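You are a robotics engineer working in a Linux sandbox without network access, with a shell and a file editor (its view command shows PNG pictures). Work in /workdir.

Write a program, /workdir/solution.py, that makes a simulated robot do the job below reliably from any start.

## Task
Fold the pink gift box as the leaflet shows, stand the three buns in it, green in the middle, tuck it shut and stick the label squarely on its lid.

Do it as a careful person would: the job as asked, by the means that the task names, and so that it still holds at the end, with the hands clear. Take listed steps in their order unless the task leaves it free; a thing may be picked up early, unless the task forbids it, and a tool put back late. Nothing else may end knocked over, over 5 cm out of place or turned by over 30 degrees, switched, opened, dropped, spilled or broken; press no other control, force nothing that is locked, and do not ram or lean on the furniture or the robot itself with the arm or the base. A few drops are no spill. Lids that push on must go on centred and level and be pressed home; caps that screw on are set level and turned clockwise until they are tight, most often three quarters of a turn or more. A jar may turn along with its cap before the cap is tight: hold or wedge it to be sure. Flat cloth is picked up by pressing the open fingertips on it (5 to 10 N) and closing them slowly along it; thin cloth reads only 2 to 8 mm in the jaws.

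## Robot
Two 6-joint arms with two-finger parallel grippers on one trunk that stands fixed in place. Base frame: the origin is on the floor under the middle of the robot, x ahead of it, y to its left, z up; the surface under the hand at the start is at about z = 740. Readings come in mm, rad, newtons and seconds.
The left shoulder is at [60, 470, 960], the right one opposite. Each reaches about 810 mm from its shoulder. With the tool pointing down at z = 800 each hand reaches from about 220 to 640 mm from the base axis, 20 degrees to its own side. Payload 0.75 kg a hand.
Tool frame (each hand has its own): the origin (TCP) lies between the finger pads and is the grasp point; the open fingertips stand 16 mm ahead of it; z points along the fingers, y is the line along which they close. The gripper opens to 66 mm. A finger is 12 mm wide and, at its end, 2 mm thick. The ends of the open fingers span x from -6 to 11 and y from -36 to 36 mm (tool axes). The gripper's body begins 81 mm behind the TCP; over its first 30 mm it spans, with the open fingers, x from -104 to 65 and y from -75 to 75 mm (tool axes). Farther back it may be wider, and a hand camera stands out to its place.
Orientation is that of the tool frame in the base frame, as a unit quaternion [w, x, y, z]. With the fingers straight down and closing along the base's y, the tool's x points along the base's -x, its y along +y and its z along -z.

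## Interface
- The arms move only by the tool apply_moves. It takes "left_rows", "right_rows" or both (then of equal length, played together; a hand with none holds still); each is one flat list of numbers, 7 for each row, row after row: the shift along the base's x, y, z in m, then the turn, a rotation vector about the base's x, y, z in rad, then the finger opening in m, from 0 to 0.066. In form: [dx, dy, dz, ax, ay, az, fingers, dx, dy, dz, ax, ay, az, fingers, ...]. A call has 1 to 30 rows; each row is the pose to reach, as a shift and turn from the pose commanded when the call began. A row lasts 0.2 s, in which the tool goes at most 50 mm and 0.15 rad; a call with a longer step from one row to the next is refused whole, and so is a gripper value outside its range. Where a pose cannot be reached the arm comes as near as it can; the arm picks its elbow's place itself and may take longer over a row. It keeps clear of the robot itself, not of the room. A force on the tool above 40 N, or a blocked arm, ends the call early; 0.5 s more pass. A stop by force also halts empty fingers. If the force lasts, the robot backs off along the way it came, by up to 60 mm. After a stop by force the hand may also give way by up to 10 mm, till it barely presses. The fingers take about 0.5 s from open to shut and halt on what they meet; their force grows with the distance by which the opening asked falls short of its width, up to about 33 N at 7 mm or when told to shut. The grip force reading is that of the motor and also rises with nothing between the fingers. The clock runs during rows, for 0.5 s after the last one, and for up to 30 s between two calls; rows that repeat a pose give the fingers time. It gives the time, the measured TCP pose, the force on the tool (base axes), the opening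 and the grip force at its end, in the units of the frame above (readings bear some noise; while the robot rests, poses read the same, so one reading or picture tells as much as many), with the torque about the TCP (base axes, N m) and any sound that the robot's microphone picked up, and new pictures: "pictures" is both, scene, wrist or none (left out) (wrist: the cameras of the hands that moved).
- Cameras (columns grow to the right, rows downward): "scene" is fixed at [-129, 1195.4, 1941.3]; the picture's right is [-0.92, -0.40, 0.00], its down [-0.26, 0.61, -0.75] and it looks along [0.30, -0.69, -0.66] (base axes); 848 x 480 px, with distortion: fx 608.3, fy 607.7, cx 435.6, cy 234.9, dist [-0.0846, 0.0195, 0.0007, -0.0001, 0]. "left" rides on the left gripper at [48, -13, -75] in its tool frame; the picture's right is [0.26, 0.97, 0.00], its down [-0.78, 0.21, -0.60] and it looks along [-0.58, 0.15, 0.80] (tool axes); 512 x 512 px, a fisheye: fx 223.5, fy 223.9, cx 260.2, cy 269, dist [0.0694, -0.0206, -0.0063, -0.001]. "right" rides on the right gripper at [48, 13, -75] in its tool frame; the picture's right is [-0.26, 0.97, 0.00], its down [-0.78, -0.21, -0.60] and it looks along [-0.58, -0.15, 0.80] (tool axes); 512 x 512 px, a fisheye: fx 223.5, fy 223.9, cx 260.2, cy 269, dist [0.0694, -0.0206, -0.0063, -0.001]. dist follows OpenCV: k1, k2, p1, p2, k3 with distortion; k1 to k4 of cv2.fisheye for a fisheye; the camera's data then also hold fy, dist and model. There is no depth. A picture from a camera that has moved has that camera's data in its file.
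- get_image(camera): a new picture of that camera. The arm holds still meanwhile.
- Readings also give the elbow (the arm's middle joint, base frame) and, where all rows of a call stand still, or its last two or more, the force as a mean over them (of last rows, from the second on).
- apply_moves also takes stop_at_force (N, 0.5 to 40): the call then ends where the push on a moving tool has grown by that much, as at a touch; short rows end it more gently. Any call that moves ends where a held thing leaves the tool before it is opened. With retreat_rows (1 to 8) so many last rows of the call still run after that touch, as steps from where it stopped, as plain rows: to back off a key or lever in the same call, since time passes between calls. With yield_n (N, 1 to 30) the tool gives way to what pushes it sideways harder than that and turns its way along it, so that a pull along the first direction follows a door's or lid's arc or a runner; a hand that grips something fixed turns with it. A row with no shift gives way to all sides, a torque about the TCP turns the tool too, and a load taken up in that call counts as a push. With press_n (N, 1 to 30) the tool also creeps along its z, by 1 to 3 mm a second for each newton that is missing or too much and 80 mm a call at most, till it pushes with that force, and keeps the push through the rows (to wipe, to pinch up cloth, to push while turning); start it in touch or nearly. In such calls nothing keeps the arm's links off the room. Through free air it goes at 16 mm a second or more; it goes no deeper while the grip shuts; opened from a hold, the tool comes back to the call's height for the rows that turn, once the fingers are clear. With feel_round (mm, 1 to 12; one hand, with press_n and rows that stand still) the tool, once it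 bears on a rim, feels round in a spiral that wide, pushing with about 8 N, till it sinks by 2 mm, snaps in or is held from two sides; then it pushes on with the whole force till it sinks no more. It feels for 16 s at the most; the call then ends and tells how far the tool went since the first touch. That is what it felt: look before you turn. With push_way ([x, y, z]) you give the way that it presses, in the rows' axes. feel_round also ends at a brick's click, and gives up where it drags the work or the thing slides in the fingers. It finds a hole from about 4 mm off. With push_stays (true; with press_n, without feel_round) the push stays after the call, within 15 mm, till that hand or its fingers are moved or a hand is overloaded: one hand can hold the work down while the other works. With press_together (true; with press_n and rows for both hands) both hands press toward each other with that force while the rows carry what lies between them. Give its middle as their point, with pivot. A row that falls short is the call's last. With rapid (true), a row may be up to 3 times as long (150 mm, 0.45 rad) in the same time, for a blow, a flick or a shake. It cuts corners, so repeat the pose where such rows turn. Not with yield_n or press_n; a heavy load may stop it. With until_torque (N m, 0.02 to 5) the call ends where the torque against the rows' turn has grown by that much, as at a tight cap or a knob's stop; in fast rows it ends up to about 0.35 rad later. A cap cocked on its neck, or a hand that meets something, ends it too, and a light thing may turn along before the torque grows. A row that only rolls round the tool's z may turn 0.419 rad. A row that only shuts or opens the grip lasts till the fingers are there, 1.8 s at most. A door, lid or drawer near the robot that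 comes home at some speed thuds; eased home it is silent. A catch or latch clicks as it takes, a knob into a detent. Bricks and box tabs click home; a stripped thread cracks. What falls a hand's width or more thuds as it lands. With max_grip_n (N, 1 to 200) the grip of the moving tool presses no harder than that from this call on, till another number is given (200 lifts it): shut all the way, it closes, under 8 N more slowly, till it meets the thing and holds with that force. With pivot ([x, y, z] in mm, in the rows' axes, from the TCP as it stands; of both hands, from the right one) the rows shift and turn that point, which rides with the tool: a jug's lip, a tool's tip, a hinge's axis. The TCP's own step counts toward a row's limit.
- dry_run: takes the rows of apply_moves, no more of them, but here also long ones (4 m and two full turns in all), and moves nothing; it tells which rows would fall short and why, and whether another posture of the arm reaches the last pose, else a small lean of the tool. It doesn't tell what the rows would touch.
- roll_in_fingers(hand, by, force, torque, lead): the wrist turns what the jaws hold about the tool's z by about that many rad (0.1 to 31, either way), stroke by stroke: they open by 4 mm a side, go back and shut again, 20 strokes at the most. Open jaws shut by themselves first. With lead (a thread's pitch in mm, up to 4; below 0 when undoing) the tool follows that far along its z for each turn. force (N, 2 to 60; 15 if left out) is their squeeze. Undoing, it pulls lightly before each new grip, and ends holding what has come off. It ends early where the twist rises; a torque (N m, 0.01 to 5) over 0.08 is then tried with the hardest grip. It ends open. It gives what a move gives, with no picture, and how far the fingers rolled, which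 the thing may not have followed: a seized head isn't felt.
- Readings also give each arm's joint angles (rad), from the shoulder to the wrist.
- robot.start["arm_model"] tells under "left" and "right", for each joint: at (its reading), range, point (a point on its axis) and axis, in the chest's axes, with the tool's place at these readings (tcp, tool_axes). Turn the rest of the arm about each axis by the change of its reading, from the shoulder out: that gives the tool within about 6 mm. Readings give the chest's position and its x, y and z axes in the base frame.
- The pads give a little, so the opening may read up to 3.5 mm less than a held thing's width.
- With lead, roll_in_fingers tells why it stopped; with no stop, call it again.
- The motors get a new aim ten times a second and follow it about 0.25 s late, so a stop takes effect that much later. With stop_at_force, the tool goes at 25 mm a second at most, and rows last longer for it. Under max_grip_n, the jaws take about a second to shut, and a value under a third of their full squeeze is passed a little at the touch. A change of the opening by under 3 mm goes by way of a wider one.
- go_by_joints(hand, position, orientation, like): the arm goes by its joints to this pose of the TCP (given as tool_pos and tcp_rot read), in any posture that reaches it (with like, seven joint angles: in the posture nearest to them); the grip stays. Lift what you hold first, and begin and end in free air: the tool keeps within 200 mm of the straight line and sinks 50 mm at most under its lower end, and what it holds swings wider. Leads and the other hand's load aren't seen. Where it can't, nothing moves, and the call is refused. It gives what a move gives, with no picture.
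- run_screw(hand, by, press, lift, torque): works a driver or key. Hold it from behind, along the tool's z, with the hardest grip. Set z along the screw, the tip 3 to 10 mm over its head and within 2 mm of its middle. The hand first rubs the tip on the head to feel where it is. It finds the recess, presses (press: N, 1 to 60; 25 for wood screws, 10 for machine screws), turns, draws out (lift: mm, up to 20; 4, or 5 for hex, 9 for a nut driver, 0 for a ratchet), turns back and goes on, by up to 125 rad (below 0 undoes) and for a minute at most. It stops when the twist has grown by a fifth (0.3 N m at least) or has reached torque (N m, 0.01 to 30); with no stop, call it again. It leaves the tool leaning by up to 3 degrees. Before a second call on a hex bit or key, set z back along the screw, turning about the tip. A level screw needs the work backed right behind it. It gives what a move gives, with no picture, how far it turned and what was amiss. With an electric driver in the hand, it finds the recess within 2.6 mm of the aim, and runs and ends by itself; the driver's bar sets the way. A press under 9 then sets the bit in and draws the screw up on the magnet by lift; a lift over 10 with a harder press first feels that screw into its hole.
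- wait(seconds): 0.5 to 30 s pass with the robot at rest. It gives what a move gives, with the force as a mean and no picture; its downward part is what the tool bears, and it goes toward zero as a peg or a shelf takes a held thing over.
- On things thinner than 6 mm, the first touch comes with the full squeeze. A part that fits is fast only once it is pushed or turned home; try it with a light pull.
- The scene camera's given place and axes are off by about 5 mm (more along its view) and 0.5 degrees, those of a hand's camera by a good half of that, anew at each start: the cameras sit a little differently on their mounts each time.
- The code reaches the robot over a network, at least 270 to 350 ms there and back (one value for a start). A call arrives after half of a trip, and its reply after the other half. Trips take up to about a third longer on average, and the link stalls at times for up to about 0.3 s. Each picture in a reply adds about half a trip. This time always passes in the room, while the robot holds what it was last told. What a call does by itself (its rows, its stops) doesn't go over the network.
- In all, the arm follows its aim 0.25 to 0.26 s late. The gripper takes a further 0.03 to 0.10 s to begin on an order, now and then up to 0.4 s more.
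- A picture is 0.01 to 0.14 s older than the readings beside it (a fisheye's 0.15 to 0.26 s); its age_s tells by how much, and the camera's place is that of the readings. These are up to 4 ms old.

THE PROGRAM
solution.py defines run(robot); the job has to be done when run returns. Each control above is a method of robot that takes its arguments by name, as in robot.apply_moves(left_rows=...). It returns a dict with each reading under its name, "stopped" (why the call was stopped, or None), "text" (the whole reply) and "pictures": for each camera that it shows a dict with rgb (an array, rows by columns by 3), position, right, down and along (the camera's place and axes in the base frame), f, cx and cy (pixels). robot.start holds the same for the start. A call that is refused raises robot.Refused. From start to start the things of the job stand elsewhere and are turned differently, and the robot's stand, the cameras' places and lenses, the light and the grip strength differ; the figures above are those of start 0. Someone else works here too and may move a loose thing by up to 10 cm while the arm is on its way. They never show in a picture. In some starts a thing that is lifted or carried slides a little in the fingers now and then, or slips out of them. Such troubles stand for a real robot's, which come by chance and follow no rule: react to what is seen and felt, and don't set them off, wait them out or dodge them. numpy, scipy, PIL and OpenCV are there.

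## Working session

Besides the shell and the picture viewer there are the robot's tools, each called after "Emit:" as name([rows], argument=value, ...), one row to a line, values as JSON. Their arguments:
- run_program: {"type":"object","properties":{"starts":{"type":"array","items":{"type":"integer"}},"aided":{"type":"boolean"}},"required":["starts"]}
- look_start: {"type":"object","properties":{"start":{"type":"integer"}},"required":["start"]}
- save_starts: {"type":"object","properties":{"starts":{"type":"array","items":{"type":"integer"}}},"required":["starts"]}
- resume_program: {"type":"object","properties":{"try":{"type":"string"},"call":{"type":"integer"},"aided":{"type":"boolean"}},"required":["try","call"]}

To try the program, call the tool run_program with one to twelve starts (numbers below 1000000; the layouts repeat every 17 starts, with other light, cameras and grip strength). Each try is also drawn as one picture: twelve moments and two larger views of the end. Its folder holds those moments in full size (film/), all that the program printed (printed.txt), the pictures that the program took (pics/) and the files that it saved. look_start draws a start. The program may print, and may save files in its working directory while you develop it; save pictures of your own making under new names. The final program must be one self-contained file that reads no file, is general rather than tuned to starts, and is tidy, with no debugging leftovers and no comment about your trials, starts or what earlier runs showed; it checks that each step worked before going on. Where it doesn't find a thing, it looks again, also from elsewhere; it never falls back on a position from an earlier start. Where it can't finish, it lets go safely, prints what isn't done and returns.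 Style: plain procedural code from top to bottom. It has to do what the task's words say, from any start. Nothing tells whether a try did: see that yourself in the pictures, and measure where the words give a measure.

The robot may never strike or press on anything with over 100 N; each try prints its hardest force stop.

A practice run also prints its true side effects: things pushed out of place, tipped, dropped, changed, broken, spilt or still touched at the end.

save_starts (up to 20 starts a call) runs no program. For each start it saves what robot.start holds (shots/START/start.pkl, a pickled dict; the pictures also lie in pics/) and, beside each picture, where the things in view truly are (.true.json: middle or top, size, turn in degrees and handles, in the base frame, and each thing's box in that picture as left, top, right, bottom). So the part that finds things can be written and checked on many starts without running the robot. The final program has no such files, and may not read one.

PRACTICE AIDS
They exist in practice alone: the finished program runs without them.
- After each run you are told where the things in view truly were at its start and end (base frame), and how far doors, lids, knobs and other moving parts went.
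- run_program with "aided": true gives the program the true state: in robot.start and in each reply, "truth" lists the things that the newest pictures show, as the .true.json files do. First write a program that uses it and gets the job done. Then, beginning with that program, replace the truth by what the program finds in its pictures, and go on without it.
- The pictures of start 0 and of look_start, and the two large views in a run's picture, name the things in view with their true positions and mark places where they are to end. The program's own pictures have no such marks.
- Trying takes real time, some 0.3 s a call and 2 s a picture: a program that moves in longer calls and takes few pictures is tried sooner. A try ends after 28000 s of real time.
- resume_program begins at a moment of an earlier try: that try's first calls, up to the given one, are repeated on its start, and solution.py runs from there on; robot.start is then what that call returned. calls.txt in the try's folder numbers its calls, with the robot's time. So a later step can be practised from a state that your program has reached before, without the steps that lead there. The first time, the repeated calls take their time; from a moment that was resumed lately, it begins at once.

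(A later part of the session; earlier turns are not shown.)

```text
truly, parts that move: pink gift box front wall turns from 90 (shut) to 0 (open) degrees: 0 at the start, 0 to 148.7 on the way, 85.5 at the end; pink gift box right outer wall turns from 90 (shut) to 0 (open) degrees: -0 at the start, -1.7 to 92.2 on the way, 89.5 at the end; pink gift box right front ear turns from 90 (shut) to 0 (open) degrees: -0 at the start, -28 to 138.9 on the way, 89.4 at the end; pink gift box back wall turns from 90 (shut) to 0 (open) degrees: -0 at the start, -0.2 to 144.4 on the way, 91.1 at the end; pink gift box right wall top turns from 90 (shut) to 0 (open) degrees: -0 at the start, -0 to 97.5 on the way, 85 at the end; pink gift box right back ear turns from 90 (shut) to 0 (open) degrees: 0 at the start, -6.8 to 132.6 on the way, 89.4 at the end; pink gift box left lid wing turns from 90 (shut) to 0 (open) degrees: 0 at the start, -11.4 to 147.4 on the way, 88.9 at the end; pink gift box right inner wall turns from 90 (shut) to 0 (open) degrees: -0 at the start, -0 to 109.3 on the way, 94.2 at the end
Trouble: a bun is no longer where it was

start 111: the program ran to its end; ended at 1043 s after 393 calls; force stops 0; side effects: none; picture: runs/080_start111/film.png
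truly, at the start (base frame, mm): pink gift box middle [351.0, 5.0, 741.0], turned -90.0 degrees; purple cased bun middle [291.0, 362.0, 759.0], turned -103.0 degrees; green cased bun middle [383.0, 335.0, 759.0], turned -61.0 degrees; order label middle [438.0, -392.0, 815.0], turned -74.0 degrees; pink gift box front wall middle [271.0, 5.0, 741.0], turned to 0.0 degrees (shut 90.0, open 0.0); pink gift box right outer wall middle [351.0, -127.0, 741.0], turned to -0.0 degrees (shut 90.0, open 0.0); pink gift box back wall middle [432.0, 5.0, 741.0], turned to -0.0 degrees (shut 90.0, open 0.0); pink gift box right front ear middle [272.0, -117.0, 741.0], turned to -0.0 degrees (shut 90.0, open 0.0); pink gift box right back ear middle [430.0, -117.0, 741.0], turned to 0.0 degrees (shut 90.0, open 0.0); pink gift box right wall top middle [351.0, -160.0, 741.0], turned to -0.0 degrees (shut 90.0, open 0.0); pink gift box right inner wall middle [351.0, -191.0, 741.0], turned to -0.0 degrees (shut 90.0, open 0.0); pink gift box lid middle [510.0, 5.0, 741.0], turned to -0.0 degrees (shut 90.0, open 0.0); pink gift box left outer wall middle [351.0, 138.0, 741.0], turned to -0.0 degrees (shut 90.0, open 0.0); pink gift box right lid wing middle [511.0, -108.0, 741.0], turned to 0.0 degrees (shut 90.0, open 0.0); pink gift box left front ear middle [272.0, 128.0, 741.0], turned to -0.0 degrees (shut 90.0, open 0.0); pink gift box left back ear middle [430.0, 128.0, 741.0], turned to 0.0 degrees (shut 90.0, open 0.0)
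truly, at the end (base frame, mm): order label middle [360.0, -56.0, 799.0], turned -77.0 degrees; label feeder middle [484.0, -379.0, 777.0], turned -74.0 degrees; pink gift box right wall top middle [369.0, -116.0, 800.0], turned to 86.8 degrees (shut 90.0, open 0.0); pink gift box right front ear middle [338.0, -123.0, 771.0], turned to 89.4 degrees (shut 90.0, open 0.0); pink gift box right outer wall middle [370.0, -119.0, 771.0], turned to 89.5 degrees (shut 90.0, open 0.0); pink gift box left wall top middle [322.0, 79.0, 800.0], turned to 88.1 degrees (shut 90.0, open 0.0); pink gift box right inner wall middle [368.0, -112.0, 772.0], turned to 92.5 degrees (shut 90.0, open 0.0); pink gift box right lid wing middle [369.0, -108.0, 776.0], turned to 89.0 degrees (shut 90.0, open 0.0); pink gift box left outer wall middle [321.0, 82.0, 771.0], turned to 89.5 degrees (shut 90.0, open 0.0); pink gift box left inner wall middle [323.0, 75.0, 772.0], turned to 91.1 degrees (shut 90.0, open 0.0); pink gift box left lid wing middle [325.0, 72.0, 776.0], turned to 88.9 degrees (shut 90.0, open 0.0); pink gift box left front ear middle [291.0, 71.0, 771.0], turned to 89.4 degrees (shut 90.0, open 0.0); pink gift box front wall middle [293.0, -31.0, 770.0], turned to 84.2 degrees (shut 90.0, open 0.0); pink gift box lid middle [346.0, -18.0, 797.0], turned to 91.6 degrees (shut 90.0, open 0.0); pink gift box tuck flap middle [298.0, -30.0, 769.0], turned to 87.7 degrees (shut 90.0, open 0.0); pink gift box back wall middle [395.0, -6.0, 771.0], turned to 91.0 degrees (shut 90.0, open 0.0)
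truly, parts that move: pink gift box front wall turns from 90 (shut) to 0 (open) degrees: 0 at the start, 0 to 148.9 on the way, 84.2 at the end; pink gift box right outer wall turns from 90 (shut) to 0 (open) degrees: -0 at the start, -0.2 to 93.3 on the way, 89.5 at the end; pink gift box back wall turns from 90 (shut) to 0 (open) degrees: -0 at the start, -0.1 to 143.3 on the way, 91 at the end; pink gift box right front ear turns from 90 (shut) to 0 (open) degrees: -0 at the start, -29.4 to 141.7 on the way, 89.4 at the end; pink gift box right back ear turns from 90 (shut) to 0 (open) degrees: 0 at the start, -2 to 134 on the way, 89.4 at the end; pink gift box right wall top turns from 90 (shut) to 0 (open) degrees: -0 at the start, -0.3 to 97.9 on the way, 86.8 at the end; pink gift box right inner wall turns from 90 (shut) to 0 (open) degrees: -0 at the start, -0 to 107 on the way, 92.5 at the end; pink gift box lid turns from 90 (shut) to 0 (open) degrees: -0 at the start, -3.8 to 91.6 on the way, 91.6 at the end
```

```bash
cd /workdir; ls runs | tail -14; wc -l src/*.py solution.py; cmp solution.py tidy_v1.py && echo same
```

```text
078_start55
079_start55
080_start100
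080_start101
080_start102
080_start103
080_start104
080_start105
080_start106
080_start107
080_start108
080_start109
080_start110
080_start111
   412 src/10_arm.py
   233 src/20_see.py
   126 src/30_box.py
   265 src/35_fit.py
    79 src/37_spots.py
   456 src/40_fold.py
   196 src/50_buns.py
   214 src/60_lid.py
   163 src/70_label.py
    76 src/75_run.py
   129 src/80_dev.py
  2175 solution.py
  4524 total
same
```

```bash
cd /workdir; cat src/60_lid.py; cat src/75_run.py
```

```text
# ---------------------------------------------------------------- the lid

WINGS = ("left lid wing", "right lid wing")
TUCK_PLACE = vec(342, -4, 15)


def both_hands(waypoint, *steps):
    return {hand: [waypoint(hand, *step) for step in steps] for hand in HANDS}


def wing_pinch(hand, angle, gap=0, back=0):
    R = rz(angle) @ grip_axes(90, 60, 90)
    point = vec(52.5, 92, 116) + rz(angle) @ vec(0, 21, 0) - back * R[:, 2]
    return with_folds(hand, {"left lid wing": angle}, at(hand, point, R, gap))


def wing_squeeze(hand, angle, out=0):
    """One finger behind the upright lid, the other on the wing's outside."""
    point = vec(52.5, 92 + out, 116) + rz(angle) @ vec(np.interp(angle, (30, 90), (3.5, 1.5)), 37, 0)
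    point[0] -= max(W["folds"]["lid"] - 4, 0) * np.interp(angle, (90, 135), (1, 0))
    R = grip_axes(90, 65, 90)
    gap = min(np.interp(angle, (95, 125), (66, 54)) - point[0], 66)
    force = np.interp(angle, (45, 90, 140), (0, 1.6, 2.2)) * (out <= 0)
    return with_folds(hand, {"left lid wing": angle}, at(hand, point, R, gap, (0, -force, 0), -np.sign(R[0, 1])))


def bend_wings():
    arrive(both_hands(wing_pinch, (0, 50, 60), (0,), (45,), (88,)))
    W["doubts"] |= set(WINGS)
    move_both(both_hands(wing_pinch, (0, 50), (0,)), hold=3)
    where("left", "wings pinched"); where("right")  # DEV
    move_both(both_hands(wing_pinch, *zip(np.linspace(0, 88, 12))), hold=10)
    where("left", "wings bent"); where("right")  # DEV
    move_both(both_hands(wing_pinch, *zip(np.linspace(88, 48, 6)), (48, 30), (48, 30), (48, 30, 55)))
    W["folds"].update(dict.fromkeys(WINGS, 47))


def crease_wings(peak=142):
    start = min(50, *[W["folds"][wing] for wing in WINGS])
    paths = both_hands(wing_squeeze, (start, 35), (start, 8), *zip(np.linspace(start, peak, 12)), (peak, -6))
    arrive(paths)
    W["doubts"] |= set(WINGS)
    move_both(paths, speed=40)
    where("left", "wings squeezed"); where("right")  # DEV
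    rest(6)
    R = grip_axes(90, 65, 90)
    move_both({hand: [wing_squeeze(hand, a, 1) for a in np.linspace(peak, 100, 4)]
               + [at(hand, (27, y, 116), R, 66) for y in (100, 160)] for hand in HANDS}, speed=60)
    W["folds"].update(dict.fromkeys(WINGS, 87))


def flap_pinch(angle, gap=0, back=0):
    R = ry(-angle) @ grip_axes(90, 57, 90)
    point = vec(52.5 + angle / 15, 0, 158.5) + ry(-angle) @ vec(0, 0, 27) - back * R[:, 2]
    return with_folds("right", {"tuck flap": angle}, at("right", point, R, gap, -UP * (gap == 0) * angle / 20))


def bend_flap(peak=100):
    arrive({"right": [flap_pinch(0, 50, 60)] + [flap_pinch(a) for a in np.linspace(0, peak, 5)]})
    W["doubts"].add("tuck flap")
    move("right", flap_pinch(0, 50), flap_pinch(0), hold=3)
    where("right", "flap pinched")  # DEV
    move("right", *[flap_pinch(a) for a in np.linspace(0, peak, 12)], hold=5)
    where("right", "flap bent")  # DEV
    move("right", *[flap_pinch(a) for a in np.linspace(peak, 54, 6)],
         flap_pinch(54, 1), flap_pinch(54, 30), flap_pinch(54, 30), flap_pinch(54, 30, 60))
    W["folds"]["tuck flap"] = 50


def lid_axes(lid, lean):
    return ry(-lean) @ grip_axes(90, max(32 - lid / 2, 4), 90)


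def lid_cage(lid, flap, reach, more=0, off=0):
    """The right hand astride the lid's front corner: one fingertip on the tuck flap, one on the lid."""
    folds = {"back wall": 90, "lid": lid, "tuck flap": flap}
    R = lid_axes(lid, np.clip(lid + flap / 2 - 86, -6, 26))
    front = -np.sign(R[0, 1])
    (shift, P), L = panel_frame("tuck flap", folds), panel_frame("lid", folds)[1]
    point = shift + P @ vec(208.5 + reach, 0, -1.5)
    gap = ((point - vec(51.5, 0, 60)) @ L[:, 2] + 3 - max(flap - 85, 0) / 10) / max(front * R[:, 1] @ L[:, 2], 0.1)
    push = P[:, 2] * (max(flap - 52, 0) / 19 + more) + L[:, 2] * lid / 35
    gap = np.clip(gap + max(40 - lid, 0), 0, 66)
    return with_folds("right", folds, at("right", point - off * P[:, 2], R, gap, push * (off == 0), front))


def on_lid(lid, lean, gap, press=0, off=0):
    folds = {"back wall": 90, "lid": lid, "tuck flap": 100}
    (shift, P), R = panel_frame("lid", folds), lid_axes(lid, lean)
    return with_folds("right", folds, at("right", shift + P @ vec(176, 0, -1.5 - off), R, gap, P[:, 2] * press, np.sign(R[0, 1])))


def back_stop(force=0, off=0):
    return at("left", (57 + off, 8, 48 + off), grip_axes(44, 58, 330), 0, (-force, 0, 0))


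def lag(hand):
    return in_box(hand, tip(hand)[0]) - in_box(hand, goal(hand)[0])


def tuck_flap():
    """Draw the lid down by its flap, curl the flap under, and lead it in behind the front wall."""
    def curl(steps, more, hold=0):
        move_both({"right": [lid_cage(*step, more) for step in steps],
                   "left": [back_stop(max(step[1] - 75, 0) / 18 + more) for step in steps]}, speed=40, hold=hold)
        where("right", "curl"); where("left")  # DEV

    lid, flap = W["folds"]["lid"], W["folds"]["tuck flap"]
    start, half_shut, curled, tucked = (lid, flap, 29), (max(lid, 49), flap + 16, 34), (49, 113, 35), (67, 111, 33)
    down = [lid_cage(*start, 0, off) for off in (20, 6)]
    down += [lid_cage(*step) for step in np.linspace(start, half_shut, 8)]
    travel({"left": [back_stop(0, 30), back_stop()]})
    arrive({"right": down + [lid_cage(*tucked)]})
    move("left", back_stop())
    where("left", "stop")  # DEV
    W["doubts"] |= {"lid", "tuck flap"}
    move("right", *down[1:], speed=50)
    where("right", "lid down")  # DEV
    if lag("right") @ (1, 0, 1) > 12:
        raise Trouble("the lid does not come down")
    curl(np.linspace(half_shut, curled, 8), 0.3)
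    # The soft arms give way to the flap; they push harder until they are as close together as they should be.
    more = 0.3
    while more < 1 and lag("left")[0] - lag("right")[0] > 3:
        more += 0.3
        curl([curled], more, 1)
    curl(np.linspace(curled, tucked, 5), more)
    gap = W["right"]["gap"]
    move_both({"right": [on_lid(a, lean, gap, 3) for a, lean in ((71, 16), (76, 5), (82, -3))],
               "left": [back_stop()]}, speed=40)


def press_lid():
    gap = W["right"]["gap"]
    move("right", on_lid(90, -5, gap, 3), on_lid(91, -5, gap, 5), speed=40)
    where("right", "shut")  # DEV
    rest(8)
    move("right", *[on_lid(90, -5, gap, 0, off) for off in (0, 10, 40, 100)], speed=50)
    W["folds"].update({"lid": 91, "tuck flap": 88})


def on_flank(hand, off, force=0):
    R = grip_axes(62, 66, 95) if hand == "left" else grip_axes(108, 33, 100)
    return at(hand, (-5, 108 + off, 44 + off / 2), R, 0, (0, -force, 0))


def shift_box(place):
    """Slide the box to a place between both hands."""
    arrive(both_hands(on_flank, (35,), (0,)))
    move_both(both_hands(on_flank, (2,), (0, 3)), speed=50)
    steps = riding(place, lambda: both_hands(on_flank, (0, 3)))
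    move_both({hand: [step[hand][0] for step in steps] for hand in HANDS}, speed=60, hold=1)
    where("left", "shifted"); where("right")  # DEV
    move_both(both_hands(on_flank, (0,), (35,)), speed=50)


def centre_for_lid():
    """Bring the box back to where both hands reach its lid; bent wings bar a grip on the side walls."""
    if max(W["folds"][wing] for wing in WINGS) < 20:
        centre_tray(28, 8)
        return
    for _ in range(3):
        if is_off(TUCK_PLACE, *((12, 4) if W["attempt"] else (26, 5))):
            shift_box(TUCK_PLACE)
            locate("right", 1)


def demand_wings(low):
    for hand in HANDS:
        W["doubts"] = {hand + " lid wing"}
        locate(hand, 1)
    for wing in WINGS:
        demand(wing, low)


def fold_lid():
    """Bend the tuck flap and both wings of the upright lid."""
    centre_for_lid()
    if W["folds"]["tuck flap"] < 35:
        park("left")
        bend_flap()
        locate("right")
        demand("tuck flap", 35)
    if min(W["folds"][wing] for wing in WINGS) < 30:
        bend_wings()
        demand_wings(30)
    if min(W["folds"][wing] for wing in WINGS) < 85:
        crease_wings()
        demand_wings(85 - W["attempt"])


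def shut_lid():
    if W["folds"]["lid"] < 68:
        W["folds"]["tuck flap"] = np.clip(W["folds"]["tuck flap"], 40, 65)
        if W["attempt"] and W["folds"]["lid"] < 25:
            centre_for_lid()
            crease_wings()
            demand_wings(78)
        centre_for_lid()
        tuck_flap()
        press_lid()
        move("left", back_stop(0, 5), back_stop(0, 40), speed=50)
        park("left")
    elif W["folds"]["lid"] < 78:
        path = [on_lid(W["folds"]["lid"], -5, 0, 0, off) for off in (40, 4)]
        arrive({"right": path})
        move("right", path[1])
        press_lid()
    W["doubts"] = {"lid", "tuck flap"}
    locate("right")
    demand("lid", 78)
    W["folds"].update({"lid": 91, "tuck flap": 88})


# ---------------------------------------------------------------- the job

def survey():
    """Find the blank and the label, and a place for the blank where the right hand has room beside the feeder."""
    calibrate()
    survey_label()
    place = W["place"]
    for y in range(45, 96, 5):
        W["place"] = vec(372, y, 0)
        if all(clearance("right", q, W["things"]["feeder"]) > 10
               for point in scoop_path("right") for q in postures("right", point["p"], point["R"])):
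            break
    W["first place"], W["place"] = W["place"], place
    print("side y", W["first place"]); tlocate_off()  # DEV


def back_off():
    """Stop pressing, stand a held bun down, let go of the card, and get both hands clear."""
    if holds_bun():
        stand_bun(*W["bun's place"])
    W.pop("bun's place", None)
    for hand in sorted(HANDS, key=lambda hand: W[hand]["push"][2], reverse=True):
        p, R = goal(hand)
        gap = 0 if has_label(hand) else min(W["reply"][hand + "_finger_gap"] + 14, 66)
        play({hand: [(W[hand]["goal"], width, np.zeros(3)) for width in (W[hand]["gap"], gap)]}, hold=4, max_grip_n=200)
        for way in (40 * UP - 70 * R[:, 2], 90 * UP, 30 * UP):
            try:
                move(hand, pose(p + way), speed=70)
                break
            except Trouble:
                continue
    for hand in HANDS:
        park(hand)


def persist(step):
    """Do a step; when it goes wrong, back off, look at the box afresh and try again. Tells whether it is done."""
    for attempt in range(8):
        W["attempt"] = attempt
        try:
            if attempt:
                back_off()
            if attempt and step is not survey:
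                locate(HANDS[attempt == 2], 2)
            step()
            return True
        except (Trouble, W["robot"].Refused) as trouble:
            print("Trouble:", trouble)
    return False


STEPS = (("find the blank and the label", survey),
         ("make room for the folding", clear_buns),
         ("fold the front wall", fold_front_wall),
         ("fold the back wall", fold_back_wall),
         ("fold the right side", lambda: fold_side("right")),
         ("fold the left side", lambda: fold_side("left")),
         ("stand the buns in the box", box_buns),
         ("fold the lid's flap and wings", fold_lid),
         ("tuck the box shut", shut_lid),
         ("stick the label on", stick_label))


def run(robot):
    begin(robot)
    note_cameras()
    for k, (_, step) in enumerate(STEPS):
        if not persist(step):
            print("Not done:", "; ".join(name for name, _ in STEPS[k:]))
            break
    try:
        back_off()
    except (Trouble, robot.Refused) as trouble:
        print("The hands may not be clear:", trouble)
```

```bash
cd /workdir; for s in 103 104 106; do echo == $s; cat runs/080_start$s/printed.txt | cut -c1-160; ls runs/080_start$s; ls runs/080_start$s/pics | grep png | wc -l; done; ls runs/080_start106/pics | grep png | tr '\n' ' '; sed -n 1,5p runs/080_start106/calls.txt | cut -c1-200; cat dev/u.py | head -50
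```

```text
== 103
Trouble: the arm stopped: stopped in row 13 (left hand): the force on the tool passed its limit at 40 N (the readings are from after the stop); the commanded po
Trouble: the front wall is not between the fingers
calls.txt
film
film.png
pics
printed.txt
solution.py
115
== 104
Trouble: the arm stopped: stopped in row 2 (left hand): the held thing left the tool; the commanded pose is now the measured one
Trouble: a bun has slipped from the fingers
calls.txt
film
film.png
pics
printed.txt
solution.py
111
== 106
Trouble: the lid stands at -1 degrees
Trouble: the lid stands at -1 degrees
Trouble: the lid stands at 7 degrees
Trouble: the lid stands at 34 degrees
Trouble: the lid stands at 45 degrees
The label lies 8 mm and 2 degrees off its place.
calls.txt
film
film.png
pics
printed.txt
solution.py
151
000_left.png 000_right.png 000_scene.png 001_left.png 001_right.png 002_left.png 002_right.png 004_left.png 004_right.png 006_left.png 006_right.png 010_left.png 010_right.png 011_left.png 011_right.png 013_left.png 013_right.png 016_right.png 018_left.png 022_left.png 034_left.png 039_left.png 050_left.png 053_left.png 058_left.png 062_right.png 065_left.png 072_left.png 091_left.png 093_right.png 097_left.png 103_left.png 111_left.png 113_left.png 116_left.png 130_left.png 133_left.png 135_left.png 138_right.png 141_right.png 146_right.png 152_right.png 155_right.png 161_right.png 163_right.png 169_right.png 176_left.png 180_right.png 190_right.png 193_right.png 198_right.png 203_right.png 207_right.png 212_right.png 215_left.png 217_left.png 222_left.png 228_left.png 234_left.png 239_left.png 248_left.png 254_left.png 260_left.png 264_left.png 267_left.png 269_left.png 273_left.png 288_left.png 290_left.png 295_left.png 309_left.png 311_left.png 321_left.png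 323_left.png 326_left.png 340_left.png 342_left.png 350_left.png 352_left.png 360_left.png 362_left.png 367_right.png 372_right.png 375_right.png 377_left.png 383_left.png 386_right.png 388_left.png 393_left.png 395_right.png 400_right.png 413_right.png 415_right.png 418_right.png 426_left.png 428_left.png 430_left.png 435_right.png 437_left.png 443_left.png 445_right.png 447_left.png 452_right.png 455_right.png 468_right.png 470_right.png 478_right.png 480_right.png 483_left.png 488_right.png 490_left.png 495_left.png 497_right.png 501_right.png 517_right.png 519_right.png 521_right.png 523_right.png 532_left.png 534_left.png 536_left.png 541_right.png 543_left.png 548_left.png 550_right.png 555_right.png 568_right.png 570_right.png 572_right.png 581_left.png 583_left.png 585_left.png 590_right.png 594_right.png 607_right.png 609_right.png 617_left.png 619_left.png 621_left.png 626_right.png 630_right.png 645_right.png 647_right.png 649_right.png 651_right.png 657_right.png 659_left.png 663_left.png 664_left.png 680_right.png 688_right.png 1 3.8 s apply_moves
2 7.3 s apply_moves
3 13.6 s apply_moves
4 19.2 s apply_moves
5 26.9 s apply_moves
import pickle, glob, sys
from PIL import Image, ImageDraw
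from sol import *
import sol, builtins
print=builtins.print; sol.print=print
W['balance'] = dict(left=np.float32(1), right=np.float32(1), scene=np.float32(1))
def rdir(r): return r if '/' in str(r) else sorted(glob.glob('/workdir/runs/%s*'%r))[-1]
def logs(r=''):
    L={}
    with open(rdir(r)+'/log.pkl','rb') as f:
        while True:
            try: x=pickle.load(f); L[x['n']]=dict(L.get(x['n']-1,{}),**x) if x['call']=='get_image' else x
            except EOFError: return L
def usemark(r,name): W.update(pickle.load(open(rdir(r)+'/mark_%s.pkl'%name,'rb'))[0])
def sheet(ims,cols=3,path='/workdir/pics/a.png',size=None,names=None):
    ims=[i if isinstance(i,Image.Image) else Image.fromarray(np.ascontiguousarray(i)) for i in ims]
    if size: ims=[i.resize((size,int(size*i.height/i.width)),Image.BICUBIC) for i in ims]
    w=max(i.width for i in ims); h=max(i.height for i in ims); cols=min(cols,len(ims))
    S=Image.new('RGB',(w*cols,h*((len(ims)+cols-1)//cols)))
    for k,i in enumerate(ims):
        S.paste(i,(w*(k%cols),h*(k//cols)))
        if names: ImageDraw.Draw(S).text((w*(k%cols)+3,h*(k//cols)+2),str(names[k]),fill=(255,255,0))
    S.save(path)
```

View /workdir/runs/080_start106/film.png

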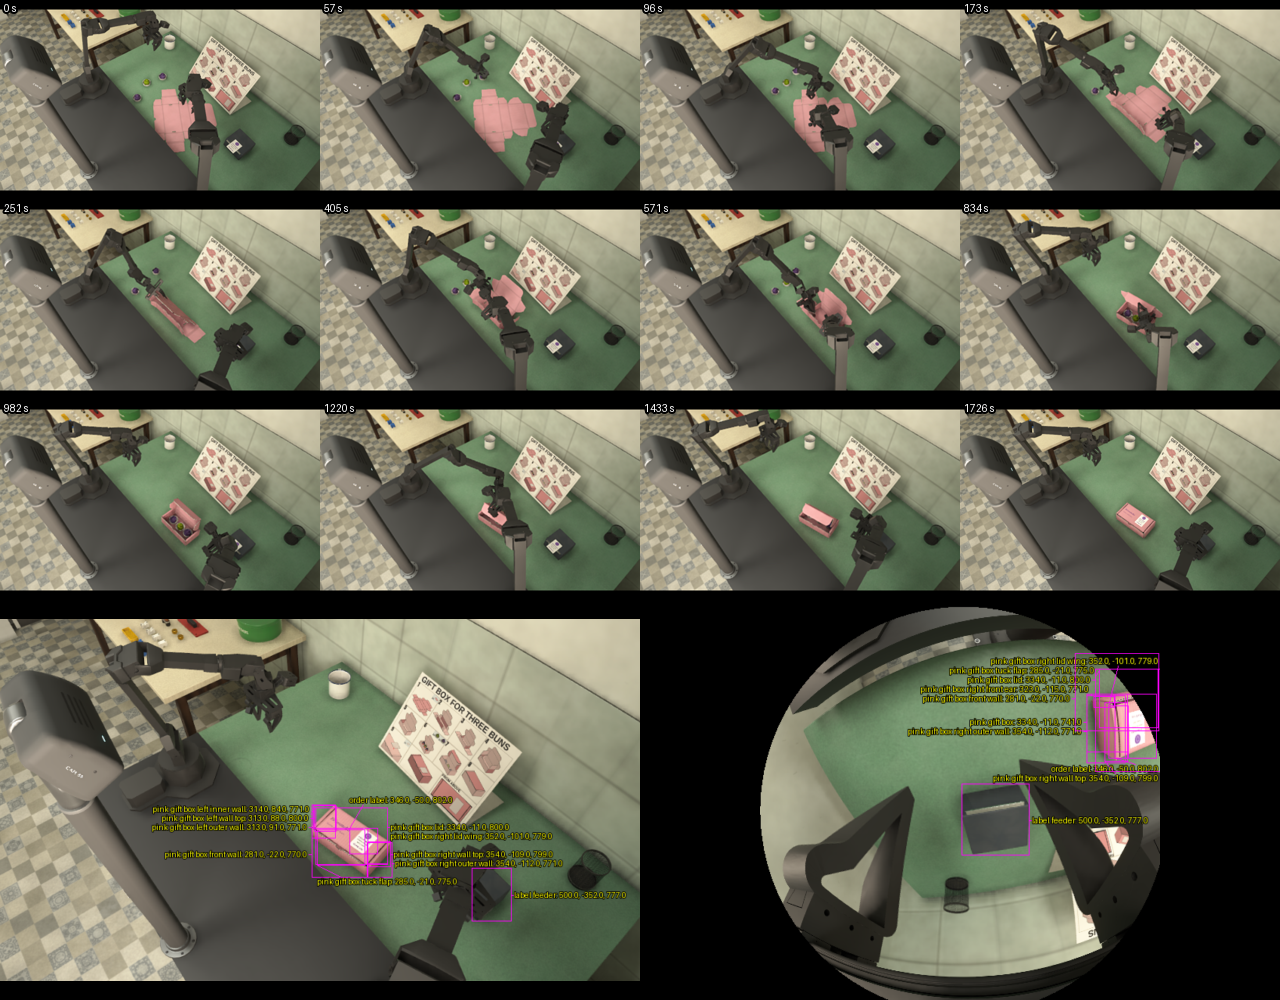

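```bash
cd /workdir; cat > dev/sh.py <<'E'
import sys,glob
from PIL import Image, ImageDraw
d=sorted(glob.glob('/workdir/runs/'+sys.argv[1]))[-1]; size=int(sys.argv[2]); cols=int(sys.argv[3])
fs=[]
for a in sys.argv[4:]:
    if '-' in a:
        lo,hi=map(int,a.split('-')); fs+=[f for f in sorted(glob.glob(d+'/pics/*.png')) if lo<=int(f.split('/')[-1][:3])<=hi]
    else: fs+=sorted(glob.glob(d+'/pics/%03d_*.png'%int(a)))
S=Image.new('RGB',(size*cols,size*((len(fs)+cols-1)//cols)))
for k,f in enumerate(fs):
    S.paste(Image.open(f).resize((size,size),Image.BICUBIC),(size*(k%cols),size*(k//cols)))
    ImageDraw.Draw(S).text((size*(k%cols)+3,size*(k//cols)+2),f.split('/')[-1],fill=(255,255,0))
S.save('/workdir/pics/a.png')
E
python3 dev/sh.py 080_start106 400 4 372-480
```

```text
(no output)
```

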